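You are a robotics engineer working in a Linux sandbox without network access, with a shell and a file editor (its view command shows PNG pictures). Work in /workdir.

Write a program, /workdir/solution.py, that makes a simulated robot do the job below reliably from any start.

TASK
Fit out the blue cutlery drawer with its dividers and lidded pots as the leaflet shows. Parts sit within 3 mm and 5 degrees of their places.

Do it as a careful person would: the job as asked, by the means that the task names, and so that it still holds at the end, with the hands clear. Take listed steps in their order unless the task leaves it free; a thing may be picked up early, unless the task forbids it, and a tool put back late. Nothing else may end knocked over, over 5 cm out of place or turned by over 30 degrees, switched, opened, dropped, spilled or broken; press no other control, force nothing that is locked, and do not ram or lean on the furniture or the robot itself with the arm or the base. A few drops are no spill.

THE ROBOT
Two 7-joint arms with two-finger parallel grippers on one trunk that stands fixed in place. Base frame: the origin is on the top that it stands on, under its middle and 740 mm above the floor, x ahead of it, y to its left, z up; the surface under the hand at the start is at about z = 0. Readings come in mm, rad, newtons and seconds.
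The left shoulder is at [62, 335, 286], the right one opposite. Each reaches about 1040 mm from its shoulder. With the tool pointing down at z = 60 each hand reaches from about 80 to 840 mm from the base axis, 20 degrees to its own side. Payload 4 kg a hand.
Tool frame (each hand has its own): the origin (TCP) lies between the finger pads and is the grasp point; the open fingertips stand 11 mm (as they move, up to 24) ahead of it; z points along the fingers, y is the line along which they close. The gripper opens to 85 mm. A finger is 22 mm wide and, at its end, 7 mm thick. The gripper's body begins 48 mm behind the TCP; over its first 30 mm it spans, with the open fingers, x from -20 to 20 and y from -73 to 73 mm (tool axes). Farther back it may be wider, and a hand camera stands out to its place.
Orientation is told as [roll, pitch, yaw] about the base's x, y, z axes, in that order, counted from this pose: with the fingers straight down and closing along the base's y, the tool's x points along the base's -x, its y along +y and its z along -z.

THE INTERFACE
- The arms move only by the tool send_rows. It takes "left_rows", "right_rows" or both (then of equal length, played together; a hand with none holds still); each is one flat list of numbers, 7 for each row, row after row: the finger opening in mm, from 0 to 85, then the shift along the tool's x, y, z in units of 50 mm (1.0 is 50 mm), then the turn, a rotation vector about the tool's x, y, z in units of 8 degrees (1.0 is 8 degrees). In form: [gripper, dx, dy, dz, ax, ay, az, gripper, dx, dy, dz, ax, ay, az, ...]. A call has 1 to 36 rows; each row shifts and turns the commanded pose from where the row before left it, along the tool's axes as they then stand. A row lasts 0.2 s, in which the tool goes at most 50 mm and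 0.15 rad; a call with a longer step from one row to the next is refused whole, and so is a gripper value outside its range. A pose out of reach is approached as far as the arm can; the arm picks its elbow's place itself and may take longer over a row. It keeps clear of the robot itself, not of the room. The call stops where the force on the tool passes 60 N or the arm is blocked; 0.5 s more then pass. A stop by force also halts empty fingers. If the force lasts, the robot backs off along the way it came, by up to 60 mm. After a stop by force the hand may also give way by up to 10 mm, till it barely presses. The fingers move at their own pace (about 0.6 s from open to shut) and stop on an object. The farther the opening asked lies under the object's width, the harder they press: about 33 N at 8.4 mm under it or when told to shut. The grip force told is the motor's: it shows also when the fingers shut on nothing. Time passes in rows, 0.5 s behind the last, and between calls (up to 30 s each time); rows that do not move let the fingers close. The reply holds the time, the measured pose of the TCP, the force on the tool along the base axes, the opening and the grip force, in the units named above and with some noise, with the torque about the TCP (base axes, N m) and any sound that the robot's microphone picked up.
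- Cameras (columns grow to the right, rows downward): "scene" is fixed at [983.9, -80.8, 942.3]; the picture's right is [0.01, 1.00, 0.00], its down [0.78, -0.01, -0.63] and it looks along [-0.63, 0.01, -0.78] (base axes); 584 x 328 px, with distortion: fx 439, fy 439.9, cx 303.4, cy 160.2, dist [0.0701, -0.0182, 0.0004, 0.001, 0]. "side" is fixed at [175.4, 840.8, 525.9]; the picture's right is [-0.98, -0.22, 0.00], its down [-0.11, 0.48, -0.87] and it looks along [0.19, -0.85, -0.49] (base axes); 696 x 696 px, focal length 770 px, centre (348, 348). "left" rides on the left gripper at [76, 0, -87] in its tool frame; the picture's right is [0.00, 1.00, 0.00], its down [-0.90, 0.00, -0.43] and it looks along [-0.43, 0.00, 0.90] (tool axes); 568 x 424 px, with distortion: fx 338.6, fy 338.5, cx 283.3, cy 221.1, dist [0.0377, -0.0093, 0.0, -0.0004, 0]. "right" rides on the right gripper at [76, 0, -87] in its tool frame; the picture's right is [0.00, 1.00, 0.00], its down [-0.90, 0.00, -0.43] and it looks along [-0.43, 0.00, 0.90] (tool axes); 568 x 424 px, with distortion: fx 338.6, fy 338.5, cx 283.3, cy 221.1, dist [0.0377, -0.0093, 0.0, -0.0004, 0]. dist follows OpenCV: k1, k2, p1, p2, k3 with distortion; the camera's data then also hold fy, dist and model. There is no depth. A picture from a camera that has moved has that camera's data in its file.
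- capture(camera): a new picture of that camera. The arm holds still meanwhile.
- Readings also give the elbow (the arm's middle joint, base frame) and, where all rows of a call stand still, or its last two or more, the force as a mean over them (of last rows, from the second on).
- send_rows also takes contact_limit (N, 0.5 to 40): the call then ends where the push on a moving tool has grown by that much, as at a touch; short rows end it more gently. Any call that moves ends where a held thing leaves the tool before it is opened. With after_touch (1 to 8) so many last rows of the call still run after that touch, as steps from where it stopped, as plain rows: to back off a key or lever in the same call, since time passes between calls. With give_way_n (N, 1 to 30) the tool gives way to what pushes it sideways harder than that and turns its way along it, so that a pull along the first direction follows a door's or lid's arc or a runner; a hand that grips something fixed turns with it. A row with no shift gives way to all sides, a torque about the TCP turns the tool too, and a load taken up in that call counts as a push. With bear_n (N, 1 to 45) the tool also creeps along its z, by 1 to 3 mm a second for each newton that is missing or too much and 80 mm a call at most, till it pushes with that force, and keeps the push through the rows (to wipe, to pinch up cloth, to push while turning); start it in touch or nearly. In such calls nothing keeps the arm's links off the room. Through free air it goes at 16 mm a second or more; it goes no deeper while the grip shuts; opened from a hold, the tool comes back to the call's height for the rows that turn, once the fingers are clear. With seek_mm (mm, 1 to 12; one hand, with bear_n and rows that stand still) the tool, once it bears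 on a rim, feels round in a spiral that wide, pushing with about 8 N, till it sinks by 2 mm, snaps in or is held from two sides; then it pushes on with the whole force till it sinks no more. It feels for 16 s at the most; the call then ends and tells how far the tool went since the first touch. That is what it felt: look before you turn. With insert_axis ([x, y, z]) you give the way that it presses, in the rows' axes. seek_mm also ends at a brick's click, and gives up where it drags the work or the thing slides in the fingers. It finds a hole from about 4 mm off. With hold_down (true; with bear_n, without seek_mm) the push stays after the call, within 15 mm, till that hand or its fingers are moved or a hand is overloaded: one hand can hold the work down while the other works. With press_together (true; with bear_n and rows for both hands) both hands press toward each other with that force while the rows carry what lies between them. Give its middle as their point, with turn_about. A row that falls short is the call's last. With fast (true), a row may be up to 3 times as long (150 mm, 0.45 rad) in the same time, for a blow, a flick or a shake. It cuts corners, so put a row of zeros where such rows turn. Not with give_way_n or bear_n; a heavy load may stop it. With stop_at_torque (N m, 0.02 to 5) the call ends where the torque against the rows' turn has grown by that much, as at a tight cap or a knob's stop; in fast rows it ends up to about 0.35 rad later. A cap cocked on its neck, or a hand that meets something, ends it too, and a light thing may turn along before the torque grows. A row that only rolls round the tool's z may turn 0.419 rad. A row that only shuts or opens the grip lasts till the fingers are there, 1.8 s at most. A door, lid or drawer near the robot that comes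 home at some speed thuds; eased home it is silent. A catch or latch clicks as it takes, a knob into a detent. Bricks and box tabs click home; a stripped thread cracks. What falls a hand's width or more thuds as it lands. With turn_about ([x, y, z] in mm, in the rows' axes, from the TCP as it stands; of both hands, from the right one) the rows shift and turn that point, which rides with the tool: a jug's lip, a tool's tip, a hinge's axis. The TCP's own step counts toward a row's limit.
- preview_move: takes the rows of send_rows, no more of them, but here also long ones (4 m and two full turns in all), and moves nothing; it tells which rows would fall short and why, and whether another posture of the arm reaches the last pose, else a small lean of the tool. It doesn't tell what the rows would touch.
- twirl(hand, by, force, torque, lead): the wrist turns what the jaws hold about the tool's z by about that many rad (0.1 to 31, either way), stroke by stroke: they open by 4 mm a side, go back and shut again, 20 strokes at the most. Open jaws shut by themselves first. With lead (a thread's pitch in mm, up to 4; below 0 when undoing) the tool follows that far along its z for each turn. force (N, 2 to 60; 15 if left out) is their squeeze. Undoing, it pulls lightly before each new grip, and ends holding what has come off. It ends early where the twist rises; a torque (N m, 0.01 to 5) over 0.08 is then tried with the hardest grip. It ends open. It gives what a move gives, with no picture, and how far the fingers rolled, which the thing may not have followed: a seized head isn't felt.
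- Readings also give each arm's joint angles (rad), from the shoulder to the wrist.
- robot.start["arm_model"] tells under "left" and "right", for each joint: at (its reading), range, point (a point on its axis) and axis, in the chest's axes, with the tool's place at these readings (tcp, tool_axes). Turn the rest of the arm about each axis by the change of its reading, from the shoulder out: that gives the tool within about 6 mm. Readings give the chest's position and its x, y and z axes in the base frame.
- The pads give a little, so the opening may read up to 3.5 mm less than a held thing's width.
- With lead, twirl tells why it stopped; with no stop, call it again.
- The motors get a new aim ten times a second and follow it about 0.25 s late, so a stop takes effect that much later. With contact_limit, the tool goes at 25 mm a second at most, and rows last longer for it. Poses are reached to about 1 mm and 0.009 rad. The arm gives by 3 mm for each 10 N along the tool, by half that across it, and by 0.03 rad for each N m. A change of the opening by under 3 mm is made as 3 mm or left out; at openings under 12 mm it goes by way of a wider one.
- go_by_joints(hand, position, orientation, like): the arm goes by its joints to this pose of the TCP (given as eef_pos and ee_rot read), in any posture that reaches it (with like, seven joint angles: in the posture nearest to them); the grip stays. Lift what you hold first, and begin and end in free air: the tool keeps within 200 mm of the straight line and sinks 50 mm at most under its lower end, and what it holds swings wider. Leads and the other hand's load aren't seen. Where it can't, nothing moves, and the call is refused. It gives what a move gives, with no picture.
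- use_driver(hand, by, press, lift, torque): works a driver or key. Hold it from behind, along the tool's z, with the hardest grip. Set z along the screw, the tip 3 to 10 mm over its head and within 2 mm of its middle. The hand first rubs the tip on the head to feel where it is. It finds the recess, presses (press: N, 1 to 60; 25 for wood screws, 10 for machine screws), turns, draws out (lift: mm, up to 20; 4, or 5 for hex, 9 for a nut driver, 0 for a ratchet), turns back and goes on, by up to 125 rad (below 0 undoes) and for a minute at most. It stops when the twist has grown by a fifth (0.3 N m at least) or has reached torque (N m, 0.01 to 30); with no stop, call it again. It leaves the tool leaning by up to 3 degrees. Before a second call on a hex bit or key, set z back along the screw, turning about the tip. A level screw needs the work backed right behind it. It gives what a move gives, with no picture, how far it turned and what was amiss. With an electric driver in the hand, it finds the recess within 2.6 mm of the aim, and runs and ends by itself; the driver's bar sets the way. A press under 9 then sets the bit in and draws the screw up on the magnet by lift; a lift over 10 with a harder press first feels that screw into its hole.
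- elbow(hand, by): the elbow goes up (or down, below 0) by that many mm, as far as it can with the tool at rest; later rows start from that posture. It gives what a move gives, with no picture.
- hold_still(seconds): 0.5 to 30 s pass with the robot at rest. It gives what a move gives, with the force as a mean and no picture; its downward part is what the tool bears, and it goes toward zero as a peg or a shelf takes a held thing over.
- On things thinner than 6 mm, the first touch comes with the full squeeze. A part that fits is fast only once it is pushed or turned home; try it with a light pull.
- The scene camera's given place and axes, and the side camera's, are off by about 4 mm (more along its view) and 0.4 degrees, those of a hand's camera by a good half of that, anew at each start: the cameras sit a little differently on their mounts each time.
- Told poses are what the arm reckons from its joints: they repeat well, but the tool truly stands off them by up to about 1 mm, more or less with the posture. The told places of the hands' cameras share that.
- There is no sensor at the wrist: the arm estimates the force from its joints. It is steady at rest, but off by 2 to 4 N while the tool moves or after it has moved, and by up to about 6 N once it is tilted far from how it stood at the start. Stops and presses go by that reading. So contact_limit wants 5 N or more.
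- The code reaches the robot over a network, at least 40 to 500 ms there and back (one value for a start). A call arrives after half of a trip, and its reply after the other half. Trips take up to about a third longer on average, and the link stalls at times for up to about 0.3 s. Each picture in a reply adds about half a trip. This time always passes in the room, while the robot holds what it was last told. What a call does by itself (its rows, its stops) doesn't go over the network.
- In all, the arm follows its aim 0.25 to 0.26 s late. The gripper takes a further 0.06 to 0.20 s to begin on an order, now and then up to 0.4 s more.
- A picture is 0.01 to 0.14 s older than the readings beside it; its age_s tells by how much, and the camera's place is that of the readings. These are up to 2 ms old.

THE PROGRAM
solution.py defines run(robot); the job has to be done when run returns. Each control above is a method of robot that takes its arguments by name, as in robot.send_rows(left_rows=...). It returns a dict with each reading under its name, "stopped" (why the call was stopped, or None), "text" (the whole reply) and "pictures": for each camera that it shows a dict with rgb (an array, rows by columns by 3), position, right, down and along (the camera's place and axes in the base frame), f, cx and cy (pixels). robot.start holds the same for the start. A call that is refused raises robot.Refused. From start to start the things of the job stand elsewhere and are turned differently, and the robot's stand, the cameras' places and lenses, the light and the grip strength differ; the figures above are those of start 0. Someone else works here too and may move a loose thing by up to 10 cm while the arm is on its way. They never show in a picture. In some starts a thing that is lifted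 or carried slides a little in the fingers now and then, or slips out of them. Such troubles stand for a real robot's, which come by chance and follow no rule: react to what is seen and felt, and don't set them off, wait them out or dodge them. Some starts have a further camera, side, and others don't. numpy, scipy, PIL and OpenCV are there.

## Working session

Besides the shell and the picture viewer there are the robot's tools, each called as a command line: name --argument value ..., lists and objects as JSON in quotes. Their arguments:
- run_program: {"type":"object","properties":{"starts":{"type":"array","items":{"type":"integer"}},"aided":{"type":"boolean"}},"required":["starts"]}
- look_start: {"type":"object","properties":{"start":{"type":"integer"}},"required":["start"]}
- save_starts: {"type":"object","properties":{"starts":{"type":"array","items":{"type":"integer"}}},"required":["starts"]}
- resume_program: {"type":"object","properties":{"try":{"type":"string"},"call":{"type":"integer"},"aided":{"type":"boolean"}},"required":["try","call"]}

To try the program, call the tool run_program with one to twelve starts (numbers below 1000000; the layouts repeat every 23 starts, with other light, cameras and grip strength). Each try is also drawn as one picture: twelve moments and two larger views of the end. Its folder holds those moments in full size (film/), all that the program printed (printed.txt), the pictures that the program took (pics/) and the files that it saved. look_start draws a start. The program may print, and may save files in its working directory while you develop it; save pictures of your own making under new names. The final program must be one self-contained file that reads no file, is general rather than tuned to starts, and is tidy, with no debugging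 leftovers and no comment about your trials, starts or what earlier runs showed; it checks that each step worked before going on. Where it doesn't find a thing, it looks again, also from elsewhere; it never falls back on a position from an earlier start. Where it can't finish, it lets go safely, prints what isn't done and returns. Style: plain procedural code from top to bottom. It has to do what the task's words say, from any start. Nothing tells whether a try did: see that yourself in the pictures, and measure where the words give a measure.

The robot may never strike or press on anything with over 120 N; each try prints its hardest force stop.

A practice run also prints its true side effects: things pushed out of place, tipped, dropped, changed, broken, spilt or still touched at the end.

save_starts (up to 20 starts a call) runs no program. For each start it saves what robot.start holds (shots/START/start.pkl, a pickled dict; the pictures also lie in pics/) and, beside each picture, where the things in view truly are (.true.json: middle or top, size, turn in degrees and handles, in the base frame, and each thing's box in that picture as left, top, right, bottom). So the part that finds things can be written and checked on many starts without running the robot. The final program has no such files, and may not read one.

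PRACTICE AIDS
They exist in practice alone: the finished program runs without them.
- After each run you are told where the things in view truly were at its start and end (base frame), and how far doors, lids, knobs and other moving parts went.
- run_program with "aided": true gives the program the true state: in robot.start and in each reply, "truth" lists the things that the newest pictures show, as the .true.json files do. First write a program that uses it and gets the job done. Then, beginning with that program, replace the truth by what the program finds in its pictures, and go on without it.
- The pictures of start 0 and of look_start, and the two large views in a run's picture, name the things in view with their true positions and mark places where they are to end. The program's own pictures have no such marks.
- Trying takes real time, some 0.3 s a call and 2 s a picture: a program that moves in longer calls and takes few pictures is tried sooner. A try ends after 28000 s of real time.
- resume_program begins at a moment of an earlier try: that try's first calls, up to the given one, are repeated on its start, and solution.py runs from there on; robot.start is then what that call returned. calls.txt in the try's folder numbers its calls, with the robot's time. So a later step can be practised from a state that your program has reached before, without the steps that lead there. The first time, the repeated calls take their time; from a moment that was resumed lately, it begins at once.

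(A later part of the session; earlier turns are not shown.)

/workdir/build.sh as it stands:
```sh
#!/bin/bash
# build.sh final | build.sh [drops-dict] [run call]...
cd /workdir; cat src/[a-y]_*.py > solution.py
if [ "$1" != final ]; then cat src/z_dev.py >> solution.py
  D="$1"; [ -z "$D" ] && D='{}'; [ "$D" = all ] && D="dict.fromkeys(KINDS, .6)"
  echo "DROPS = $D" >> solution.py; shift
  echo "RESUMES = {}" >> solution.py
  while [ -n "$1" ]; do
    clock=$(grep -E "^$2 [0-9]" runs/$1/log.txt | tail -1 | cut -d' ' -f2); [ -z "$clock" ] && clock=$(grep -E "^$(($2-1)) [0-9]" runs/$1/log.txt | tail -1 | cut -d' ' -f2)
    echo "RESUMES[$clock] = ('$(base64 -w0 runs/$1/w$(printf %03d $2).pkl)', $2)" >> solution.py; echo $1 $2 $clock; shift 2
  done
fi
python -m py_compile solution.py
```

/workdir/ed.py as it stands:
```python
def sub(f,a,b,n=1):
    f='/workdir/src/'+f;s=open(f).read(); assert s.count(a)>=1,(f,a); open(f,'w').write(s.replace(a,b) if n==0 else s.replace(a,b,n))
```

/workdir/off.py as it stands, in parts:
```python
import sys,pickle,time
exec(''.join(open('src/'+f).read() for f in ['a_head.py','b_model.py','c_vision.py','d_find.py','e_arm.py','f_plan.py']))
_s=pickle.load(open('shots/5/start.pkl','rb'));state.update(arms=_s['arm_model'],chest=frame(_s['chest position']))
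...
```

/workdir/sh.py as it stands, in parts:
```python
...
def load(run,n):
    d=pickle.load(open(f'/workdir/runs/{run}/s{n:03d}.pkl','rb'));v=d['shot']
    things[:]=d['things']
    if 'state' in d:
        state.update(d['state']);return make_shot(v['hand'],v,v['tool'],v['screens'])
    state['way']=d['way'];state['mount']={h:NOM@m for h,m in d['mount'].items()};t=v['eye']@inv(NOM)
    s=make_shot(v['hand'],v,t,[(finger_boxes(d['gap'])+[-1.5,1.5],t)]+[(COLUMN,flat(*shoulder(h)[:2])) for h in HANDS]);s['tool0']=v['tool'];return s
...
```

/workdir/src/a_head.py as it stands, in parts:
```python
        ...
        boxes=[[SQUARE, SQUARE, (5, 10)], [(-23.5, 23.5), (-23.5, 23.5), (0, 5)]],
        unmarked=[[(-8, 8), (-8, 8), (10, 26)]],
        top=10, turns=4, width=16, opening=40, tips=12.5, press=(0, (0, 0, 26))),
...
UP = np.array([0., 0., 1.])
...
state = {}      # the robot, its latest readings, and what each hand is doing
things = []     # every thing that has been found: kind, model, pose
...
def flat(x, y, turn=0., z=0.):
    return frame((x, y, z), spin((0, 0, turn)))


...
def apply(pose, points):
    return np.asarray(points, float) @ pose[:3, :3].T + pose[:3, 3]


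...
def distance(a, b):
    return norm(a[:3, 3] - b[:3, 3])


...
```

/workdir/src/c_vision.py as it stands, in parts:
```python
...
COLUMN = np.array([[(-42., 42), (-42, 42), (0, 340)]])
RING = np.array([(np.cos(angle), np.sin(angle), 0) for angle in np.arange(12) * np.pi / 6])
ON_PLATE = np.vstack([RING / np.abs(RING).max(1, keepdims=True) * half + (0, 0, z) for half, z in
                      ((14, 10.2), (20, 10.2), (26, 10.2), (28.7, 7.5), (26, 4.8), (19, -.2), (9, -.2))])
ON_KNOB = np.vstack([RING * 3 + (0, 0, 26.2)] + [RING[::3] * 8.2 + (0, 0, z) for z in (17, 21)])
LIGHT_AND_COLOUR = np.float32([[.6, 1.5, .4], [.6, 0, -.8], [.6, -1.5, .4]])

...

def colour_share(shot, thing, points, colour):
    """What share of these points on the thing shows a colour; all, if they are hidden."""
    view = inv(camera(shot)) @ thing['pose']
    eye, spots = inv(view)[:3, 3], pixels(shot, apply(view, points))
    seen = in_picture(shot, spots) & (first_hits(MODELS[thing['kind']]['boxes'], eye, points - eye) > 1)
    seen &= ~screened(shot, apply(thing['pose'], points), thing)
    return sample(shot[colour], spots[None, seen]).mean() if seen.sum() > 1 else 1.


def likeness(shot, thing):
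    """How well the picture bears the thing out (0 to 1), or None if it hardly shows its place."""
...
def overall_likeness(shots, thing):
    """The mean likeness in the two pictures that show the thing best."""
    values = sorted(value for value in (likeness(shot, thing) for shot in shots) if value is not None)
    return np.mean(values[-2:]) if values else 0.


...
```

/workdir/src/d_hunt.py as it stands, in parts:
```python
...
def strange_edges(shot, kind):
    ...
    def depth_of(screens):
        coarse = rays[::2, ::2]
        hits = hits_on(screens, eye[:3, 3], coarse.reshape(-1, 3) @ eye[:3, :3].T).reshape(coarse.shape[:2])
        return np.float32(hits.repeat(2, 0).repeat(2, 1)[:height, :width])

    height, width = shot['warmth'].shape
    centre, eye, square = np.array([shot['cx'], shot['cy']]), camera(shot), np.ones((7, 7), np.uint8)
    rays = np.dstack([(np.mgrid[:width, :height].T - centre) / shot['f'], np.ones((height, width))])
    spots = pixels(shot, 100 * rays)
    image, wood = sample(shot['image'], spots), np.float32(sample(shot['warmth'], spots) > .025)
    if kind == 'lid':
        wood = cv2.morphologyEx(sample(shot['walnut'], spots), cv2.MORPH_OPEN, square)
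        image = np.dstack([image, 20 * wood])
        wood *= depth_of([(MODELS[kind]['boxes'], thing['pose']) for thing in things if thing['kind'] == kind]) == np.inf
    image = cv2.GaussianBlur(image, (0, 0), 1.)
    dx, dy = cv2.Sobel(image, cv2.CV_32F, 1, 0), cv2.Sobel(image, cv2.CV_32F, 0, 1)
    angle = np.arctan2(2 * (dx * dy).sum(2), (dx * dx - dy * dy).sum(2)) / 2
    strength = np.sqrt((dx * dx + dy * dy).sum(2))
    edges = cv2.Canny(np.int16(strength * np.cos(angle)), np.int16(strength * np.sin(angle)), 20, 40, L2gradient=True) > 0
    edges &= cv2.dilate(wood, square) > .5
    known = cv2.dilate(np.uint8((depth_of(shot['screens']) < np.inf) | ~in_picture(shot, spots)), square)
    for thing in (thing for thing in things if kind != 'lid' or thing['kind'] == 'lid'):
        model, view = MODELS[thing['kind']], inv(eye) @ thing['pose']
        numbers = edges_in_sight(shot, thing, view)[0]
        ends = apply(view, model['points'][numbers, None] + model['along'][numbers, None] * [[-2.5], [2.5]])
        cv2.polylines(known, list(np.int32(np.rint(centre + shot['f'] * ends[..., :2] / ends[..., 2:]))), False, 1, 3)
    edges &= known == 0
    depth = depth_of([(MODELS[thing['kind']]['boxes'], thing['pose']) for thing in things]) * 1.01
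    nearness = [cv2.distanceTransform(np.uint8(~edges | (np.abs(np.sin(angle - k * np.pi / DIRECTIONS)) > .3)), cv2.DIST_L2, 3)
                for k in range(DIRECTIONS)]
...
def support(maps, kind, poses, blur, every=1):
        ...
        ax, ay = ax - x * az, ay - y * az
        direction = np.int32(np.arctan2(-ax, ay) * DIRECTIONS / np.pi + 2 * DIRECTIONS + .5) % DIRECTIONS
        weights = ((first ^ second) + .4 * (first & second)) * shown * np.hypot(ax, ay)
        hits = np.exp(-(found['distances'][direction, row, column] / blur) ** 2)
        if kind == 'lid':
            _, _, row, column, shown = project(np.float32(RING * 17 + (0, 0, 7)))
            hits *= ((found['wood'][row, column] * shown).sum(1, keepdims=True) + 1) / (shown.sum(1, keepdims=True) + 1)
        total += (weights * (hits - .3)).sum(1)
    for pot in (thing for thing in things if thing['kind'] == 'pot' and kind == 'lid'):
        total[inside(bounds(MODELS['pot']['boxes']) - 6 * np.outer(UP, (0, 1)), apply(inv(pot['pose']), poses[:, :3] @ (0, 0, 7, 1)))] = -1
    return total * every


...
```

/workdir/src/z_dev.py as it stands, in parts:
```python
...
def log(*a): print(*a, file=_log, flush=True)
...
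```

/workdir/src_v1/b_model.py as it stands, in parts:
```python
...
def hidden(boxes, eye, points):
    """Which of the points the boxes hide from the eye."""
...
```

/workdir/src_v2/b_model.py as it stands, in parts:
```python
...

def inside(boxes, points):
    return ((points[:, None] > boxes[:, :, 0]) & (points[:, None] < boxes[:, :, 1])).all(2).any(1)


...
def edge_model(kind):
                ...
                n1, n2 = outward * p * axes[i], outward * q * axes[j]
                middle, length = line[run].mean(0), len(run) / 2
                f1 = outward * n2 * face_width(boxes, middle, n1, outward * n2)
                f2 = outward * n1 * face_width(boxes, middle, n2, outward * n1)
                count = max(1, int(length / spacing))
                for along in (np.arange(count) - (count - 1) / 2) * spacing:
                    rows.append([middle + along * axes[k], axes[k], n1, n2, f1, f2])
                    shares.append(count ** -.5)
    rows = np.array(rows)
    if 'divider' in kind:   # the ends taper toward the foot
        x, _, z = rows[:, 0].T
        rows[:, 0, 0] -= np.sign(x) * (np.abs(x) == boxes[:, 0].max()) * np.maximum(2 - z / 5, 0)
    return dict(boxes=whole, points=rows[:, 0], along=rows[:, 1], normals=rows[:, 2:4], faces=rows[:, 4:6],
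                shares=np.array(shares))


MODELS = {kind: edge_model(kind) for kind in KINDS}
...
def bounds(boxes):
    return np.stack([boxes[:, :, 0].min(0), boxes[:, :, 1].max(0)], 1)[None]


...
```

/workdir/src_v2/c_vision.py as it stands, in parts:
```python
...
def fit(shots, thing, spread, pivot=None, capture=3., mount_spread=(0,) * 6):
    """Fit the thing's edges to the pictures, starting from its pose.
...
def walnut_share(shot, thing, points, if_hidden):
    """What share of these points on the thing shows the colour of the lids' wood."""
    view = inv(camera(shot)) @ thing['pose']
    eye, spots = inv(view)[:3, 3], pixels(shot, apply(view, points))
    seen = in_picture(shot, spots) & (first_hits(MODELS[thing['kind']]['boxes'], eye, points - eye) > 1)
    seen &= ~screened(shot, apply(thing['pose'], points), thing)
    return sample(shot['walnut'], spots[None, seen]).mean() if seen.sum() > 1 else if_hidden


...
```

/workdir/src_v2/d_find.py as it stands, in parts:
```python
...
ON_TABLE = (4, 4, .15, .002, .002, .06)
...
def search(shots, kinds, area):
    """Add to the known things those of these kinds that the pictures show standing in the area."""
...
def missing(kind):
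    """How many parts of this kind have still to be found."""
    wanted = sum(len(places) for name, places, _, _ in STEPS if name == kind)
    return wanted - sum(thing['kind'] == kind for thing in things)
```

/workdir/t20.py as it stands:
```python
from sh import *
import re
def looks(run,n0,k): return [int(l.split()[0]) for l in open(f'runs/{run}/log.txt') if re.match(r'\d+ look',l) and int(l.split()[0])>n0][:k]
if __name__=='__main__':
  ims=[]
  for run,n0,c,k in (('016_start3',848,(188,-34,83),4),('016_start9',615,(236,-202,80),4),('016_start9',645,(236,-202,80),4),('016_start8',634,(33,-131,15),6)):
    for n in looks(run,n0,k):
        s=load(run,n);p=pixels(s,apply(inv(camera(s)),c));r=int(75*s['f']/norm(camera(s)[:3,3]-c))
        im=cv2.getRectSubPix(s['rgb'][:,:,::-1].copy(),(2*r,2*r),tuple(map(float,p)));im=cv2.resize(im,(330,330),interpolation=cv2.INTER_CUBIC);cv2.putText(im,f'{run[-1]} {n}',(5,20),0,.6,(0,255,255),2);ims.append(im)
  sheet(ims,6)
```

View /workdir/pics/a.png

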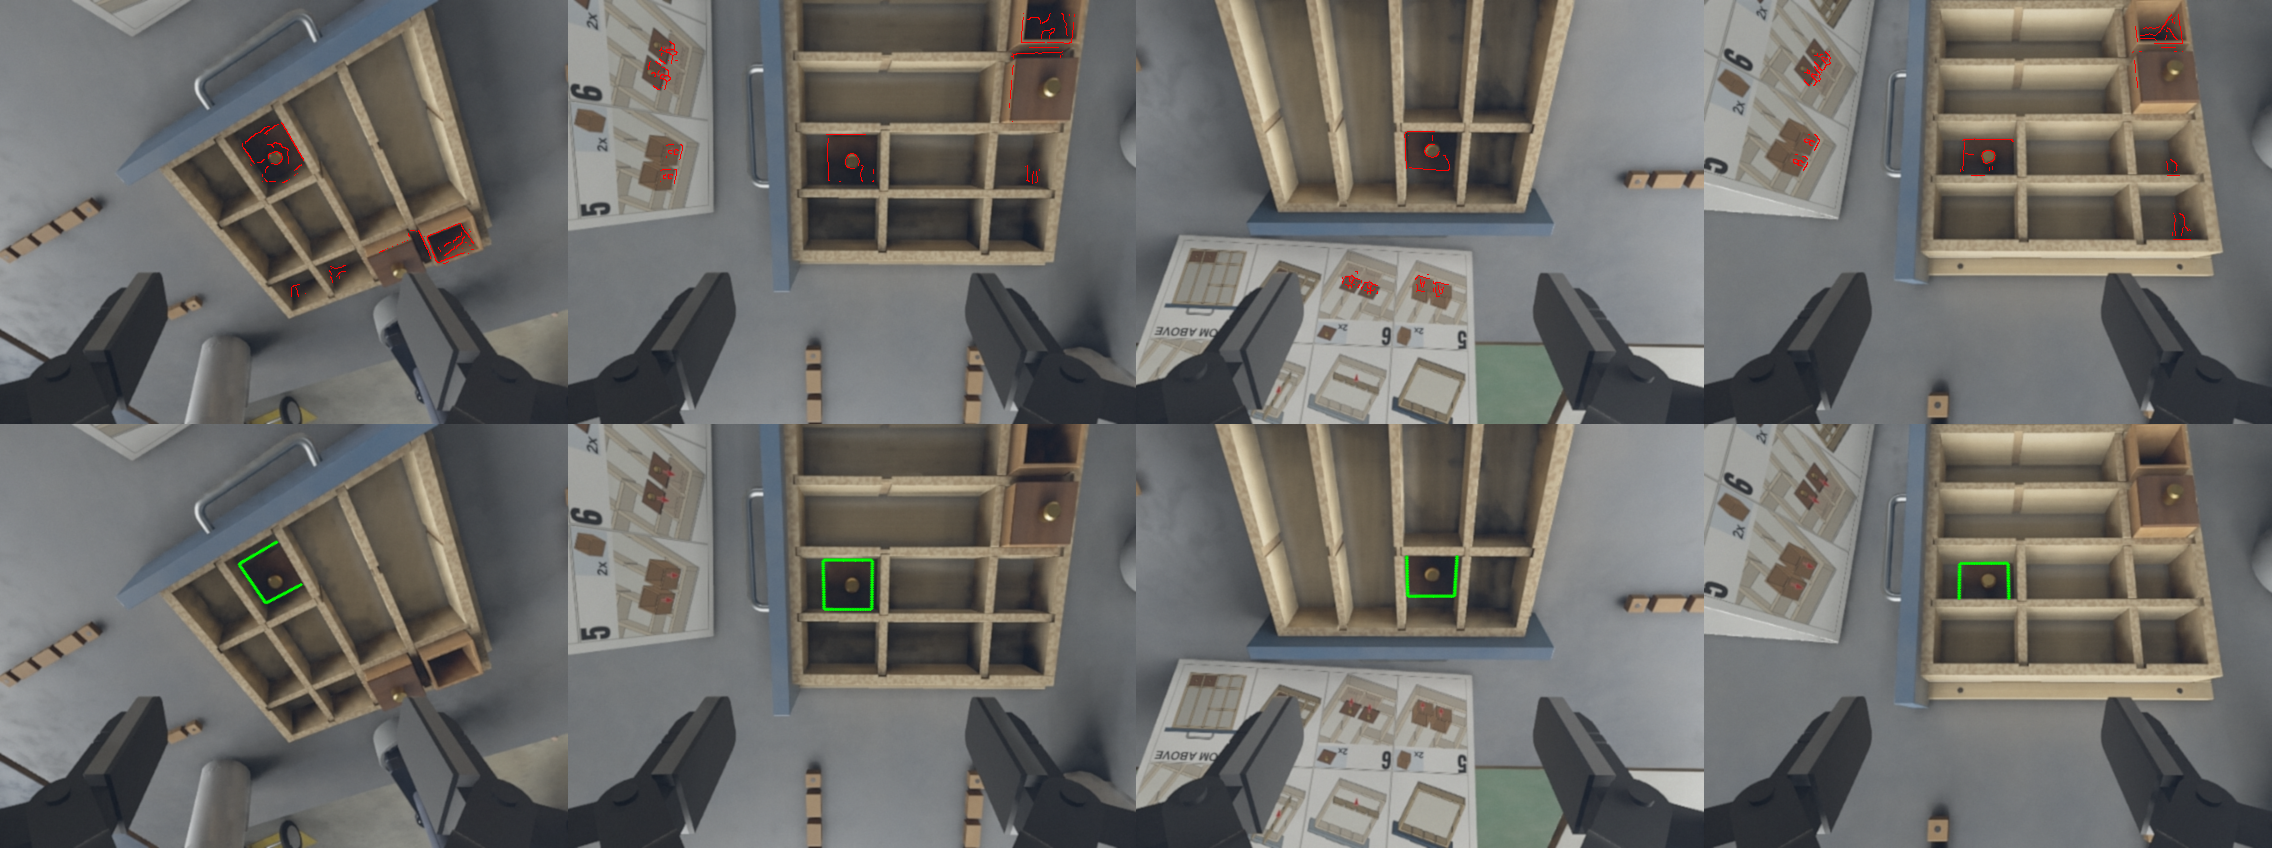

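```bash
cd /workdir; cat > /tmp/e.py <<'E'
from ed import sub
sub('b_model.py',"""    rows = np.array(rows)
    if 'divider'""","""    if kind == 'lid':       # the rim of the round knob
        for out in [*RING, *apply(flat(0, 0, np.pi / 12), RING)]:
            rows.append([7.6 * out + 25.8 * UP, np.cross(UP, out), UP, out, -15 * out, -15 * UP])
            shares.append(.4)
    rows = np.array(rows)
    if 'divider'""")
sub('c_vision.py',"""RING = np.array([(np.cos(angle), np.sin(angle), 0) for angle in np.arange(12) * np.pi / 6])
""","")
sub('b_model.py',"""def inside(boxes, points):""","""RING = np.array([(np.cos(angle), np.sin(angle), 0) for angle in np.arange(12) * np.pi / 6])
SQUARE_RING = RING / np.abs(RING).max(1, keepdims=True)


def inside(boxes, points):""")
sub('c_vision.py',"RING / np.abs(RING).max(1, keepdims=True) * half","SQUARE_RING * half")
sub('a_head.py',"unmarked=[[(-8, 8), (-8, 8), (10, 26)]],","unmarked=[[(-8, 8), (-4, 4), (10, 26)], [(-4, 4), (-8, 8), (10, 26)]],")
sub('b_model.py',"7.6 * out + 25.8 * UP","7.6 * out + 26 * UP")
sub('c_vision.py','''def colour_share(shot, thing, points, colour):
    """What share of these points on the thing shows a colour; all, if they are hidden."""''','''def colour_share(shot, thing, points, colour, if_hidden=1.):
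    """What share of these points on the thing shows a colour."""''')
sub('c_vision.py',"if seen.sum() > 1 else 1.","if seen.sum() > 1 else if_hidden")
sub('d_hunt.py',"""    for pot in (thing for thing in things if thing['kind'] == 'pot' and kind == 'lid'):
        total[inside(bounds(MODELS['pot']['boxes']) - 6 * np.outer(UP, (0, 1)), apply(inv(pot['pose']), poses[:, :3] @ (0, 0, 7, 1)))] = -1
""","")
sub('d_hunt.py',"""        wood *= depth_of([(MODELS[kind]['boxes'], thing['pose']) for thing in things if thing['kind'] == kind]) == np.inf
""","""        plain = [thing for thing in things if thing['kind'] != 'pot'
                 or colour_share(shot, thing, SQUARE_RING * 26.5 + 64.2 * UP, 'walnut', 0) < .3]
        wood *= depth_of([(MODELS[thing['kind']]['boxes'], thing['pose']) for thing in plain if thing['kind'] in ('pot', 'lid')]) == np.inf
""")
sub('d_hunt.py',"""    if kind == 'lid':
        wood = cv2""","""    plain = things
    if kind == 'lid':
        wood = cv2""")
sub('d_hunt.py',"""    for thing in (thing for thing in things if kind != 'lid' or thing['kind'] == 'lid'):""","""    for thing in plain:""")
E
PYTHONPATH=. python /tmp/e.py; time python t23.py | sed 's/0000[0-9]*//g; s/9999[0-9]*//g' | cut -c1-200
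```

```text
016_start3 848 lid [103.  -0.  -4.  -1.  -1.  -7.] c [187.47 -33.32  83.34] up [-0.13  0.01  0.99] like 0.85 room -0.4 [(0.86, 0.9, 1.0), (0.66, 1.0, 0.9), (0.78, 0.9, 1.0), (0.85, 1.0, 1.0)]
016_start9 615 lid [128.  15.  13.  12.  11.  10.] c [ 235.53 -201.43   79.71] up [-0.01 -0.    1.  ] like 0.88 room -0.9 [(0.88, 1.0, 0.9), (0.8, 1.0, 1.0), (0.76, 0.9, 1.0), (0.89, 1.0, 1.0)]
016_start9 645 lid [100.  16.  10.  13.  13.  12.] c [ 235.85 -201.96   80.74] up [ 0.02 -0.01  1.  ] like 0.71 room -0.4 [(0.76, 0.9, 0.8), (0.66, 1.0, 0.9), (0.59, 1.0, 1.0), (0.64, 1.0, 0.9)]
016_start8 634 lid [310.   0.   2.   4.   4.  -1.] c [  32.53 -130.66   12.74] up [-0.48  0.32 -0.82] like 0.89 room -2.5 [(0.86, 1.0, 1.0), (0.92, 1.0, 1.0), (0.82, 1.0, 1.0), (0.74, 1.0, 1.0)]
016_start8 654 lid [293.   7.   3.   3.   4.   4.] c [  32.64 -131.04   15.17] up [-0.49  0.33 -0.81] like 0.87 room -0.1 [(0.78, 1.0, 1.0), (0.68, 1.0, 1.0), (0.75, 1.0, 1.0), (0.95, 1.0, 1.0)]
016_start9 512 lid [257.   0.  -2.  -0.  -1.   1.] c [ 229.06 -576.94   12.27] up [-0.01  0.02  1.  ] like 0.91 room -1.3 [(0.91, 1.0, 1.0), (0.91, 1.0, 1.0), (0.88, 1.0, 0.9), (0.82, 1.0, 1.0)]
017_start9 658 lid [100.  86.   0. -25.] c [229.13 -57.44  36.09] up [-0.68  0.69 -0.27] like 0.65 room 1.1 [(0.62, 0.8, 1.0), (0.4, 0.6, 1.0), (0.55, 0.7, 0.6), (0.69, 0.8, 0.8)]
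017_start9 672 lid [69. 15.  8.  1.  3.  0.] c [228.6  -57.63  35.27] up [-0.68  0.68 -0.27] like 0.62 room 0.3 [(0.67, 0.9, 1.0), (0.56, 0.8, 0.7), (0.12, 0.5, 0.1), (0.2, 0.4, 0.7)]
017_start9 692 lid [102. -17.] c [229.09 -56.65  35.71] up [-0.67  0.68 -0.28] like 0.61 room 0.1 [(0.52, 0.7, 0.7), (0.14, 0.3, 0.6), (0.3, 0.5, 0.6), (0.7, 0.9, 1.0)]
017_start9 707 lid [51. 10. 14.  7.  5.  4.] c [226.91 -55.6   34.96] up [-0.7   0.7  -0.18] like 0.60 room -0.7 [(0.54, 0.9, 1.0), (0.37, 0.8, 0.4), (0.05, 0.4, 0.1), (0.65, 0.9, 0.8)]
017_start9 512 lid [251. 202.   0.  -1.  -0.  -3.] c [ 228.23 -579.27   12.25] up [-0.02  0.06  1.  ] like 0.95 room -2.3 [(0.95, 0.9, 1.0), (0.95, 1.0, 1.0), (0.88, 1.0, 1.0), (0.69, 1.0, 1.0)]
017_start9 575 lid [32.  4.  4. -1. -3.  1.] c [ 232.36 -177.22   86.21] up [-0.01  0.01  1.  ] like 0.86 room 0.7 [(0.81, 0.9, 1.0), (0.91, 1.0, 1.0), (0.79, 1.0, 1.0), (0.82, 1.0, 0.9)]
020_start8 699 lid [41. 38. 25. 21. 13. 12.] c [368.31  35.29  22.18] up [0.01 0.   1.  ] like 0.69 room 0.9 [(0.66, 1.0, 0.8), (0.56, 0.8, 0.8), (0.41, 0.7, 0.9), (0.73, 0.8, 0.8)]
017_start9 768 lid [54. 50. 47. 46. 43. 41.] c [230.85 -56.27  35.73] up [-0.61  0.78 -0.12] like 0.72 room -3.4 [(0.6, 0.9, 1.0), (0.84, 0.8, 1.0), (-1, 1.0, 1.0), (-1, 1.0, 1.0)]
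021_start3 848 lid [62. 52. 11.  6.  2.  6.] c [180.02 -12.63  80.15] up [ 0.01 -0.84 -0.55] like 0.50 room 0.2 [(0.37, 0.7, 1.0), (0.17, 0.5, 1.0), (0.52, 0.7, 1.0), (0.48, 0.8, 1.0)]
018_start9 658 lid [39. 38. 35.  0. -0. -1.] c [ 217.19 -328.17   13.59] up [-0.07  0.02  1.  ] like 0.72 room -1.4 [(-1, 1.0, 1.0), (-1, 1.0, 1.0), (0.72, 0.9, 0.9), (-1, 1.0, 1.0)]
019_start5 660 lid [258.   2.  -3.   0.   0.   0.] c [ 530.71 -411.59   12.37] up [-0.03 -0.01  1.  ] like 0.92 room -1.5 [(0.92, 0.9, 1.0), (0.92, 1.0, 0.9), (0.78, 1.0, 0.9), (0.76, 0.9, 0.9)]
real	1m44.264s
user	2m13.723s
sys	0m1.337s
```

```bash
cd /workdir; cat > /tmp/e.py <<'E'
from ed import sub
sub('a_head.py',"unmarked=[[(-8, 8), (-4, 4), (10, 26)], [(-4, 4), (-8, 8), (10, 26)]],","unmarked=[[(-8, 8), (-8, 8), (10, 26)]],")
sub('d_hunt.py',"'walnut', 0) < .3]","'walnut', 0) < .2]")
E
PYTHONPATH=. python /tmp/e.py; cat > t32.py <<'E'
from sh import *
from t20 import looks
import os
for run in sorted(os.listdir('runs')):
    if not run.startswith(('013','014','015','016')): continue
    L=open(f'runs/{run}/log.txt').read().split('\n')
    first=[int(l.split()[-1]) for l in L if l.startswith('==== take')][0]
    ns=looks(run,0,100);pre=[n for n in ns if n<first][-4:]
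    load(run,[n for n in ns if n>=first][0]);ref=[t for t in things if t['kind']=='lid']
    shots=[load(run,n) for n in pre]
    things[:]=[t for t in things if t['kind'] not in ('pot','lid','short divider','short stand')]
    for kind in ('pot', 'short divider', 'lid'): search(shots, [kind], (-60, 680, -680, -150))
    out=['%.2f d%.1f'%(overall_likeness(shots,t),min([distance(t['pose'],r['pose']) for r in ref] or [99])) for t in things if t['kind']=='lid']
    miss=[missing(k) for k in ('pot', 'short divider', 'lid')]
    # looks while handling lids
    o2=[]
    for i,l in enumerate(L):
        if l.startswith('==== take lid'):
            for n in looks(run,int(l.split()[-1]),6):
                s=load(run,n);lids=[x for x in things if x['kind']=='lid']
                if not lids: continue
                lid=min(lids,key=lambda x:distance(x['pose'],s['tool']))
                if state['ways']: lid['pose']=s['tool']@state['ways'][0].get('held',inv(state['ways'][0]['grip']))
                lid['pose']=fit([s],lid,ON_TABLE)[0];o2.append('%.2f'%(likeness(s,lid) or -1))
            break
    print(run,miss,out,' '.join(o2),flush=True)
E
python t32.py
```

```text
013_start0 [0, 0, 0] ['0.96 d99.0', '0.85 d99.0'] 0.88 0.58 0.73 -1.00 -1.00 0.01
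013_start1 [0, 0, 0] ['0.96 d99.0', '0.93 d99.0'] 0.67 0.67 0.58 0.85 -1.00 0.20
013_start10 [0, 0, 0] ['0.91 d99.0', '0.87 d99.0'] 
013_start11 [0, 0, 0] ['0.91 d99.0', '0.88 d99.0'] 
013_start12 [0, 0, 0] ['0.90 d99.0', '0.89 d99.0'] 0.79 0.75 0.73 -1.00 -1.00 0.04
013_start2 [0, 0, 0] ['0.92 d99.0', '0.89 d99.0'] 
013_start3 [0, 0, 0] ['0.92 d99.0', '0.90 d99.0'] 0.93 0.69 0.74 0.91 -1.00 0.09
013_start5 [0, 0, 0] ['0.93 d99.0', '0.92 d99.0'] 0.86 0.72 0.77 0.40 -1.00 0.12
013_start6 [0, 0, 0] ['0.95 d99.0', '0.87 d99.0'] 
013_start7 [0, 0, 0] ['0.96 d99.0', '0.93 d99.0'] 
013_start8 [0, 0, 0] ['0.92 d99.0', '0.90 d99.0'] 
013_start9 [0, 0, 0] ['0.93 d99.0', '0.92 d99.0'] 
014_start1 [0, 0, 0] ['0.94 d0.1', '0.88 d0.1'] 
014_start3 [0, 0, 0] ['0.89 d0.1', '0.82 d0.0'] 
014_start5 [0, 0, 0] ['0.92 d0.3', '0.91 d0.1'] 0.86 0.69 0.76 0.76 0.78 0.89
014_start7 [0, 0, 0] ['0.98 d0.0', '0.97 d0.1'] 0.89 0.70 0.75 0.79 0.59 0.78
015_start3 [0, 0, 0] ['0.87 d0.1', '0.85 d0.1'] 
015_start5 [0, 0, 0] ['0.95 d0.2', '0.85 d0.1'] 
015_start7 [0, 0, 0] ['0.97 d0.1', '0.95 d0.1'] 
015_start8 [0, 0, 0] ['0.95 d0.1', '0.92 d0.2'] 
016_start3 [0, 0, 0] ['0.87 d0.1', '0.80 d0.1'] 0.94 0.64 0.42 0.90 0.81 0.75
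016_start8 [0, 0, 0] ['0.95 d0.1', '0.93 d0.2'] 0.77 0.65 0.66 0.77 0.83 0.80
016_start9 [0, 0, 0] ['0.95 d0.1', '0.92 d0.1'] 0.82 0.57 0.69 0.83 0.80 1.00
```

```bash
cd /workdir; ./build.sh
```

```text
(no output)
```

run_program --starts '[100,101,102,103,104,105,106,107,108,109,110,111]'

```text
start 100: the program ran to its end; ended at 876 s after 498 calls; force stops 0; side effects: none; picture: runs/022_start100/film.png
truly, at the start (base frame, mm): cross divider middle [310.0, 445.0, 23.0], turned 0.0 degrees; long divider middle [310.0, 400.0, 23.0], turned 180.0 degrees; long divider middle [310.0, 355.0, 23.0], turned 180.0 degrees; long divider middle [310.0, 310.0, 23.0], turned 180.0 degrees; short divider middle [220.0, -300.0, 23.0], turned -90.0 degrees; beech pot middle [400.0, -277.0, 32.0], turned 135.0 degrees; walnut lid middle [411.0, -557.0, 13.0], turned -4.0 degrees; short divider middle [270.0, -300.0, 23.0], turned -90.0 degrees; beech pot middle [387.0, -396.0, 32.0], turned -90.0 degrees; walnut lid middle [-7.0, -240.0, 13.0], turned 78.0 degrees; cutlery drawer middle [316.0, 0.0, 40.0], turned 90.0 degrees; leaflet middle [623.0, -117.0, 133.0], turned -94.0 degrees
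truly, at the end (base frame, mm): cross divider middle [220.0, 0.0, 32.0], turned -90.0 degrees; long divider middle [290.0, 0.0, 32.0], turned -180.0 degrees; long divider middle [289.0, 69.0, 32.0], turned -180.0 degrees; long divider middle [290.0, -69.0, 32.0], turned 180.0 degrees; short divider middle [334.0, 35.0, 32.0], turned -90.0 degrees; beech pot middle [186.0, -102.0, 41.0], turned -180.0 degrees; walnut lid middle [186.0, -33.0, 80.0], turned 90.0 degrees; short divider middle [335.0, 103.0, 32.0], turned -91.0 degrees; beech pot middle [185.0, -34.0, 41.0], turned 0.0 degrees; walnut lid middle [187.0, -102.0, 80.0], turned 0.0 degrees
Beginning anew, as the pot is not where it was
The drawer is fitted out.

start 101: the program ran to its end; ended at 1742 s after 901 calls; force stops 0; side effects: none; picture: runs/022_start101/film.png
truly, at the start (base frame, mm): cross divider middle [360.0, 345.0, 23.0], turned 0.0 degrees; long divider middle [360.0, 300.0, 23.0], turned -180.0 degrees; long divider middle [360.0, 255.0, 23.0], turned -180.0 degrees; long divider middle [360.0, 210.0, 23.0], turned -180.0 degrees; short divider middle [270.0, -400.0, 23.0], turned -90.0 degrees; beech pot middle [467.0, -380.0, 32.0], turned 7.0 degrees; walnut lid middle [227.0, -578.0, 13.0], turned 19.0 degrees; short divider middle [320.0, -400.0, 23.0], turned -90.0 degrees; beech pot middle [189.0, -469.0, 32.0], turned -99.0 degrees; walnut lid middle [460.0, -618.0, 13.0], turned -58.0 degrees; leaflet middle [699.0, -149.0, 133.0], turned -90.0 degrees; cutlery drawer middle [366.0, -100.0, 40.0], turned 90.0 degrees
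truly, at the end (base frame, mm): cross divider middle [270.0, -101.0, 32.0], turned -90.0 degrees; long divider middle [341.0, -101.0, 32.0], turned 180.0 degrees; long divider middle [340.0, -31.0, 32.0], turned -180.0 degrees; long divider middle [340.0, -170.0, 32.0], turned -180.0 degrees; short divider middle [385.0, -66.0, 32.0], turned 90.0 degrees; beech pot middle [236.0, -134.0, 41.0], turned 91.0 degrees; walnut lid middle [236.0, -134.0, 80.0], turned -179.0 degrees; short divider middle [385.0, 3.0, 32.0], turned 90.0 degrees; beech pot middle [236.0, -204.0, 41.0], turned 0.0 degrees; walnut lid middle [237.0, -203.0, 80.0], turned 0.0 degrees; cross screwdriver middle [161.0, 870.0, 101.0], turned 0.0 degrees; electric cross screwdriver middle [78.0, 869.0, 159.0], turned 0.0 degrees
Beginning anew, as the long divider could not be lifted
Beginning anew, as the long divider is not down in its place
Beginning anew, as the long divider does not go in
Beginning anew, as the lid could not be lifted
Beginning anew, as the lid is not down in its place
The drawer is fitted out.

start 102: the program ran to its end; ended at 725 s after 448 calls; force stops 0; side effects: none; picture: runs/022_start102/film.png
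truly, at the start (base frame, mm): cross divider middle [360.0, 395.0, 23.0], turned 0.0 degrees; long divider middle [360.0, 350.0, 23.0], turned 180.0 degrees; long divider middle [360.0, 305.0, 23.0], turned 180.0 degrees; long divider middle [360.0, 260.0, 23.0], turned 180.0 degrees; short divider middle [270.0, -350.0, 23.0], turned -90.0 degrees; beech pot middle [417.0, -545.0, 32.0], turned -168.0 degrees; walnut lid middle [189.0, -358.0, 13.0], turned 48.0 degrees; short divider middle [320.0, -350.0, 23.0], turned -90.0 degrees; beech pot middle [484.0, -319.0, 32.0], turned 172.0 degrees; walnut lid middle [216.0, -531.0, 13.0], turned -28.0 degrees; leaflet middle [678.0, -137.0, 133.0], turned -88.0 degrees; cutlery drawer middle [366.0, -50.0, 40.0], turned 90.0 degrees
truly, at the end (base frame, mm): cross divider middle [269.0, -50.0, 32.0], turned -90.0 degrees; long divider middle [339.0, 19.0, 32.0], turned 180.0 degrees; long divider middle [339.0, -50.0, 32.0], turned 180.0 degrees; long divider middle [339.0, -119.0, 32.0], turned 180.0 degrees; short divider middle [383.0, -15.0, 32.0], turned -90.0 degrees; beech pot middle [235.0, -153.0, 41.0], turned -90.0 degrees; walnut lid middle [235.0, -153.0, 80.0], turned 90.0 degrees; short divider middle [384.0, 54.0, 32.0], turned 90.0 degrees; beech pot middle [235.0, -83.0, 41.0], turned -91.0 degrees; walnut lid middle [235.0, -83.0, 80.0], turned 89.0 degrees; cross screwdriver middle [162.0, 920.0, 101.0], turned 0.0 degrees
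The drawer is fitted out.

start 103: the program ran to its end; ended at 775 s after 491 calls; force stops 0; side effects: none; picture: runs/022_start103/film.png
truly, at the start (base frame, mm): cross divider middle [360.0, 345.0, 23.0], turned 0.0 degrees; long divider middle [360.0, 300.0, 23.0], turned -180.0 degrees; long divider middle [360.0, 255.0, 23.0], turned -180.0 degrees; long divider middle [360.0, 210.0, 23.0], turned -180.0 degrees; short divider middle [270.0, -400.0, 23.0], turned -90.0 degrees; beech pot middle [452.0, -453.0, 32.0], turned -113.0 degrees; walnut lid middle [298.0, -498.0, 13.0], turned -115.0 degrees; short divider middle [320.0, -400.0, 23.0], turned -90.0 degrees; beech pot middle [444.0, -587.0, 32.0], turned 155.0 degrees; walnut lid middle [173.0, -337.0, 13.0], turned 41.0 degrees; cutlery drawer middle [366.0, -100.0, 40.0], turned 90.0 degrees; leaflet middle [664.0, -162.0, 133.0], turned -90.0 degrees
truly, at the end (base frame, mm): cross divider middle [270.0, -100.0, 32.0], turned -90.0 degrees; long divider middle [340.0, -100.0, 32.0], turned 180.0 degrees; long divider middle [340.0, -31.0, 32.0], turned -180.0 degrees; long divider middle [340.0, -169.0, 32.0], turned 180.0 degrees; short divider middle [385.0, -65.0, 32.0], turned 90.0 degrees; beech pot middle [235.0, -134.0, 41.0], turned 0.0 degrees; walnut lid middle [235.0, -134.0, 80.0], turned -1.0 degrees; short divider middle [385.0, 3.0, 32.0], turned 90.0 degrees; beech pot middle [236.0, -202.0, 41.0], turned -90.0 degrees; walnut lid middle [237.0, -202.0, 80.0], turned 90.0 degrees; cross screwdriver middle [161.0, 870.0, 101.0], turned 0.0 degrees; electric cross screwdriver middle [78.0, 869.0, 159.0], turned 0.0 degrees
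Beginning anew, as the pot is not where it was
The drawer is fitted out.

start 104: the program ran to its end; ended at 635 s after 435 calls; force stops 0; side effects: none; picture: runs/022_start104/film.png
truly, at the start (base frame, mm): cross divider middle [310.0, 445.0, 23.0], turned 0.0 degrees; long divider middle [310.0, 400.0, 23.0], turned 180.0 degrees; long divider middle [310.0, 355.0, 23.0], turned 180.0 degrees; long divider middle [310.0, 310.0, 23.0], turned 180.0 degrees; short divider middle [220.0, -300.0, 23.0], turned -90.0 degrees; beech pot middle [391.0, -233.0, 32.0], turned 119.0 degrees; walnut lid middle [567.0, -348.0, 13.0], turned -99.0 degrees; short divider middle [270.0, -300.0, 23.0], turned -90.0 degrees; beech pot middle [214.0, -416.0, 32.0], turned -113.0 degrees; walnut lid middle [448.0, -381.0, 13.0], turned -28.0 degrees; leaflet middle [610.0, 99.0, 133.0], turned -93.0 degrees; cutlery drawer middle [316.0, 0.0, 40.0], turned 90.0 degrees
truly, at the end (base frame, mm): cross divider middle [220.0, 0.0, 32.0], turned -90.0 degrees; long divider middle [290.0, -69.0, 32.0], turned 180.0 degrees; long divider middle [290.0, 69.0, 32.0], turned 180.0 degrees; long divider middle [290.0, 0.0, 32.0], turned 180.0 degrees; short divider middle [335.0, 35.0, 32.0], turned -90.0 degrees; beech pot middle [185.0, -33.0, 41.0], turned -180.0 degrees; walnut lid middle [186.0, -102.0, 80.0], turned 0.0 degrees; short divider middle [335.0, 103.0, 32.0], turned -90.0 degrees; beech pot middle [186.0, -102.0, 41.0], turned 0.0 degrees; walnut lid middle [186.0, -32.0, 80.0], turned 90.0 degrees
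The drawer is fitted out.

start 105: the program ran to its end; ended at 1329 s after 735 calls; force stops 0; side effects: none; picture: runs/022_start105/film.png
truly, at the start (base frame, mm): cross divider middle [310.0, 445.0, 23.0], turned 0.0 degrees; long divider middle [310.0, 400.0, 23.0], turned 180.0 degrees; long divider middle [310.0, 355.0, 23.0], turned 180.0 degrees; long divider middle [310.0, 310.0, 23.0], turned 180.0 degrees; short divider middle [220.0, -300.0, 23.0], turned -90.0 degrees; beech pot middle [401.0, -401.0, 32.0], turned 120.0 degrees; walnut lid middle [416.0, -532.0, 13.0], turned -51.0 degrees; short divider middle [270.0, -300.0, 23.0], turned -90.0 degrees; beech pot middle [54.0, -229.0, 32.0], turned 83.0 degrees; walnut lid middle [123.0, -417.0, 13.0], turned 96.0 degrees; leaflet middle [620.0, 71.0, 133.0], turned -87.0 degrees; cutlery drawer middle [316.0, 0.0, 40.0], turned 90.0 degrees
truly, at the end (base frame, mm): cross divider middle [220.0, 0.0, 32.0], turned -90.0 degrees; long divider middle [289.0, -69.0, 32.0], turned 180.0 degrees; long divider middle [290.0, 69.0, 32.0], turned -180.0 degrees; long divider middle [290.0, 0.0, 32.0], turned 180.0 degrees; short divider middle [335.0, 35.0, 32.0], turned -90.0 degrees; beech pot middle [186.0, -33.0, 41.0], turned -180.0 degrees; walnut lid middle [187.0, -33.0, 80.0], turned 0.0 degrees; short divider middle [335.0, 104.0, 32.0], turned -90.0 degrees; beech pot middle [186.0, -103.0, 41.0], turned 90.0 degrees; walnut lid middle [187.0, -103.0, 80.0], turned 180.0 degrees
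Beginning anew, as the hand was stopped on its way
Beginning anew, as the lid is not where it was
Beginning anew, as the arm found no way
Beginning anew, as the lid is not down in its place
The drawer is fitted out.

start 106: the program ran to its end; ended at 718 s after 450 calls; force stops 0; side effects: none; picture: runs/022_start106/film.png
truly, at the start (base frame, mm): cross divider middle [360.0, 395.0, 23.0], turned 0.0 degrees; long divider middle [360.0, 350.0, 23.0], turned 180.0 degrees; long divider middle [360.0, 305.0, 23.0], turned 180.0 degrees; long divider middle [360.0, 260.0, 23.0], turned 180.0 degrees; short divider middle [270.0, -350.0, 23.0], turned -90.0 degrees; beech pot middle [210.0, -278.0, 32.0], turned -70.0 degrees; walnut lid middle [263.0, -436.0, 13.0], turned -84.0 degrees; short divider middle [320.0, -350.0, 23.0], turned -90.0 degrees; beech pot middle [478.0, -435.0, 32.0], turned -84.0 degrees; walnut lid middle [496.0, -284.0, 13.0], turned -168.0 degrees; cutlery drawer middle [366.0, -50.0, 40.0], turned 90.0 degrees; leaflet middle [702.0, -64.0, 133.0], turned -89.0 degrees
truly, at the end (base frame, mm): cross divider middle [270.0, -51.0, 32.0], turned -90.0 degrees; long divider middle [340.0, 18.0, 32.0], turned 180.0 degrees; long divider middle [340.0, -51.0, 32.0], turned 180.0 degrees; long divider middle [339.0, -120.0, 32.0], turned 180.0 degrees; short divider middle [385.0, -17.0, 32.0], turned -90.0 degrees; beech pot middle [236.0, -155.0, 41.0], turned 0.0 degrees; walnut lid middle [236.0, -154.0, 80.0], turned 0.0 degrees; short divider middle [385.0, 52.0, 32.0], turned 90.0 degrees; beech pot middle [235.0, -84.0, 41.0], turned 0.0 degrees; walnut lid middle [236.0, -84.0, 80.0], turned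 -180.0 degrees; cross screwdriver middle [162.0, 920.0, 101.0], turned 0.0 degrees
The drawer is fitted out.

start 107: the program ran to its end; ended at 825 s after 492 calls; force stops 0; side effects: none; picture: runs/022_start107/film.png
truly, at the start (base frame, mm): cross divider middle [310.0, 445.0, 23.0], turned 0.0 degrees; long divider middle [310.0, 400.0, 23.0], turned 180.0 degrees; long divider middle [310.0, 355.0, 23.0], turned 180.0 degrees; long divider middle [310.0, 310.0, 23.0], turned 180.0 degrees; short divider middle [220.0, -300.0, 23.0], turned -90.0 degrees; beech pot middle [366.0, -220.0, 32.0], turned -90.0 degrees; walnut lid middle [272.0, -440.0, 13.0], turned 109.0 degrees; short divider middle [270.0, -300.0, 23.0], turned -90.0 degrees; beech pot middle [515.0, -293.0, 32.0], turned 54.0 degrees; walnut lid middle [247.0, -542.0, 13.0], turned 24.0 degrees; leaflet middle [625.0, 30.0, 133.0], turned -90.0 degrees; cutlery drawer middle [316.0, 0.0, 40.0], turned 90.0 degrees
truly, at the end (base frame, mm): cross divider middle [220.0, 1.0, 32.0], turned -90.0 degrees; long divider middle [290.0, -69.0, 32.0], turned 180.0 degrees; long divider middle [289.0, 70.0, 32.0], turned 180.0 degrees; long divider middle [289.0, 1.0, 32.0], turned 180.0 degrees; short divider middle [334.0, 35.0, 32.0], turned -89.0 degrees; beech pot middle [185.0, -34.0, 41.0], turned 0.0 degrees; walnut lid middle [187.0, -103.0, 80.0], turned -180.0 degrees; short divider middle [335.0, 104.0, 32.0], turned -90.0 degrees; beech pot middle [186.0, -103.0, 41.0], turned -90.0 degrees; walnut lid middle [185.0, -34.0, 80.0], turned -180.0 degrees
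Beginning anew, as the pot is not where it was
The drawer is fitted out.

start 108: the program ran to its end; ended at 835 s after 440 calls; force stops 0; side effects: none; picture: runs/022_start108/film.png
truly, at the start (base frame, mm): cross divider middle [360.0, 395.0, 23.0], turned 0.0 degrees; long divider middle [360.0, 350.0, 23.0], turned 180.0 degrees; long divider middle [360.0, 305.0, 23.0], turned 180.0 degrees; long divider middle [360.0, 260.0, 23.0], turned 180.0 degrees; short divider middle [270.0, -350.0, 23.0], turned -90.0 degrees; beech pot middle [396.0, -325.0, 32.0], turned 168.0 degrees; walnut lid middle [408.0, -440.0, 13.0], turned 95.0 degrees; short divider middle [320.0, -350.0, 23.0], turned -90.0 degrees; beech pot middle [551.0, -443.0, 32.0], turned -120.0 degrees; walnut lid middle [539.0, -338.0, 13.0], turned -23.0 degrees; leaflet middle [668.0, -13.0, 133.0], turned -94.0 degrees; cutlery drawer middle [366.0, -50.0, 40.0], turned 90.0 degrees
truly, at the end (base frame, mm): cross divider middle [270.0, -51.0, 32.0], turned -90.0 degrees; long divider middle [340.0, 19.0, 32.0], turned -180.0 degrees; long divider middle [340.0, -51.0, 32.0], turned 180.0 degrees; long divider middle [339.0, -120.0, 32.0], turned -180.0 degrees; short divider middle [384.0, 53.0, 32.0], turned -90.0 degrees; beech pot middle [235.0, -84.0, 41.0], turned -89.0 degrees; short divider middle [385.0, -16.0, 32.0], turned 90.0 degrees; beech pot middle [236.0, -153.0, 41.0], turned 1.0 degrees; walnut lid middle [236.0, -152.0, 80.0], turned 91.0 degrees
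The drawer is fitted out.

start 109: the program ran to its end; ended at 1940 s after 1059 calls; force stops 0; side effects: none; picture: runs/022_start109/film.png
truly, at the start (base frame, mm): cross divider middle [360.0, 395.0, 23.0], turned 0.0 degrees; long divider middle [360.0, 350.0, 23.0], turned 180.0 degrees; long divider middle [360.0, 305.0, 23.0], turned 180.0 degrees; long divider middle [360.0, 260.0, 23.0], turned 180.0 degrees; short divider middle [270.0, -350.0, 23.0], turned -90.0 degrees; beech pot middle [473.0, -348.0, 32.0], turned -90.0 degrees; walnut lid middle [168.0, -293.0, 13.0], turned 44.0 degrees; short divider middle [320.0, -350.0, 23.0], turned -90.0 degrees; beech pot middle [597.0, -373.0, 32.0], turned -111.0 degrees; walnut lid middle [371.0, -557.0, 13.0], turned 43.0 degrees; cutlery drawer middle [366.0, -50.0, 40.0], turned 90.0 degrees; leaflet middle [682.0, -50.0, 133.0], turned -83.0 degrees
truly, at the end (base frame, mm): cross divider middle [270.0, -50.0, 32.0], turned -90.0 degrees; long divider middle [341.0, -50.0, 32.0], turned -180.0 degrees; long divider middle [340.0, -120.0, 32.0], turned -180.0 degrees; long divider middle [341.0, 19.0, 32.0], turned -180.0 degrees; short divider middle [386.0, -16.0, 32.0], turned -90.0 degrees; beech pot middle [236.0, -85.0, 41.0], turned 0.0 degrees; walnut lid middle [237.0, -155.0, 80.0], turned 0.0 degrees; short divider middle [385.0, 54.0, 32.0], turned 90.0 degrees; beech pot middle [236.0, -154.0, 41.0], turned 0.0 degrees; walnut lid middle [237.0, -84.0, 80.0], turned 90.0 degrees
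Beginning anew, as the hand was stopped on its way
Beginning anew, as the long divider is not down in its place
Beginning anew, as the long divider could not be lifted
Beginning anew, as the long divider does not go in
Beginning anew, as the long divider is not down in its place
Beginning anew, as the long divider could not be lifted
Beginning anew, as the pot could not be lifted
The drawer is fitted out.

start 110: the program ran to its end; ended at 1108 s after 603 calls; force stops 0; side effects: none; picture: runs/022_start110/film.png
truly, at the start (base frame, mm): cross divider middle [360.0, 395.0, 23.0], turned 0.0 degrees; long divider middle [360.0, 350.0, 23.0], turned 180.0 degrees; long divider middle [360.0, 305.0, 23.0], turned 180.0 degrees; long divider middle [360.0, 260.0, 23.0], turned 180.0 degrees; short divider middle [270.0, -350.0, 23.0], turned -90.0 degrees; beech pot middle [553.0, -409.0, 32.0], turned -82.0 degrees; walnut lid middle [211.0, -409.0, 13.0], turned 19.0 degrees; short divider middle [320.0, -350.0, 23.0], turned -90.0 degrees; beech pot middle [454.0, -450.0, 32.0], turned 159.0 degrees; walnut lid middle [515.0, -292.0, 13.0], turned 69.0 degrees; leaflet middle [677.0, 16.0, 133.0], turned -95.0 degrees; cutlery drawer middle [366.0, -50.0, 40.0], turned 90.0 degrees
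truly, at the end (base frame, mm): cross divider middle [270.0, -50.0, 32.0], turned -90.0 degrees; long divider middle [340.0, 19.0, 32.0], turned -180.0 degrees; long divider middle [340.0, -119.0, 32.0], turned 180.0 degrees; long divider middle [340.0, -50.0, 32.0], turned -180.0 degrees; short divider middle [385.0, -16.0, 32.0], turned -90.0 degrees; beech pot middle [236.0, -153.0, 41.0], turned 90.0 degrees; walnut lid middle [237.0, -152.0, 80.0], turned 90.0 degrees; short divider middle [385.0, 54.0, 32.0], turned 90.0 degrees; beech pot middle [235.0, -85.0, 41.0], turned -90.0 degrees; walnut lid middle [235.0, -84.0, 80.0], turned 90.0 degrees; cross screwdriver middle [162.0, 920.0, 101.0], turned 0.0 degrees
Beginning anew, as the hand was stopped on its way
Beginning anew, as the hand was stopped on its way
The drawer is fitted out.

start 111: the program ran to its end; ended at 912 s after 557 calls; force stops 0; side effects: none; picture: runs/022_start111/film.png
truly, at the start (base frame, mm): cross divider middle [360.0, 445.0, 23.0], turned 0.0 degrees; long divider middle [360.0, 400.0, 23.0], turned 180.0 degrees; long divider middle [360.0, 355.0, 23.0], turned 180.0 degrees; long divider middle [360.0, 310.0, 23.0], turned 180.0 degrees; short divider middle [270.0, -300.0, 23.0], turned -90.0 degrees; beech pot middle [414.0, -283.0, 32.0], turned 19.0 degrees; walnut lid middle [197.0, -247.0, 13.0], turned 176.0 degrees; short divider middle [320.0, -300.0, 23.0], turned -90.0 degrees; beech pot middle [282.0, -436.0, 32.0], turned 0.0 degrees; walnut lid middle [436.0, -536.0, 13.0], turned 129.0 degrees; leaflet middle [679.0, -65.0, 133.0], turned -88.0 degrees; cutlery drawer middle [366.0, 0.0, 40.0], turned 90.0 degrees
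truly, at the end (base frame, mm): cross divider middle [271.0, 0.0, 32.0], turned -90.0 degrees; long divider middle [341.0, 70.0, 32.0], turned 180.0 degrees; long divider middle [341.0, 0.0, 32.0], turned -180.0 degrees; long divider middle [341.0, -69.0, 32.0], turned 180.0 degrees; short divider middle [386.0, 104.0, 32.0], turned -90.0 degrees; beech pot middle [238.0, -35.0, 41.0], turned 90.0 degrees; walnut lid middle [238.0, -103.0, 80.0], turned 180.0 degrees; short divider middle [386.0, 36.0, 32.0], turned -90.0 degrees; beech pot middle [237.0, -103.0, 41.0], turned 90.0 degrees; walnut lid middle [238.0, -35.0, 80.0], turned -180.0 degrees
Beginning anew, as the hand was stopped on its way
Beginning anew, as the pot could not be lifted
The drawer is fitted out.
```

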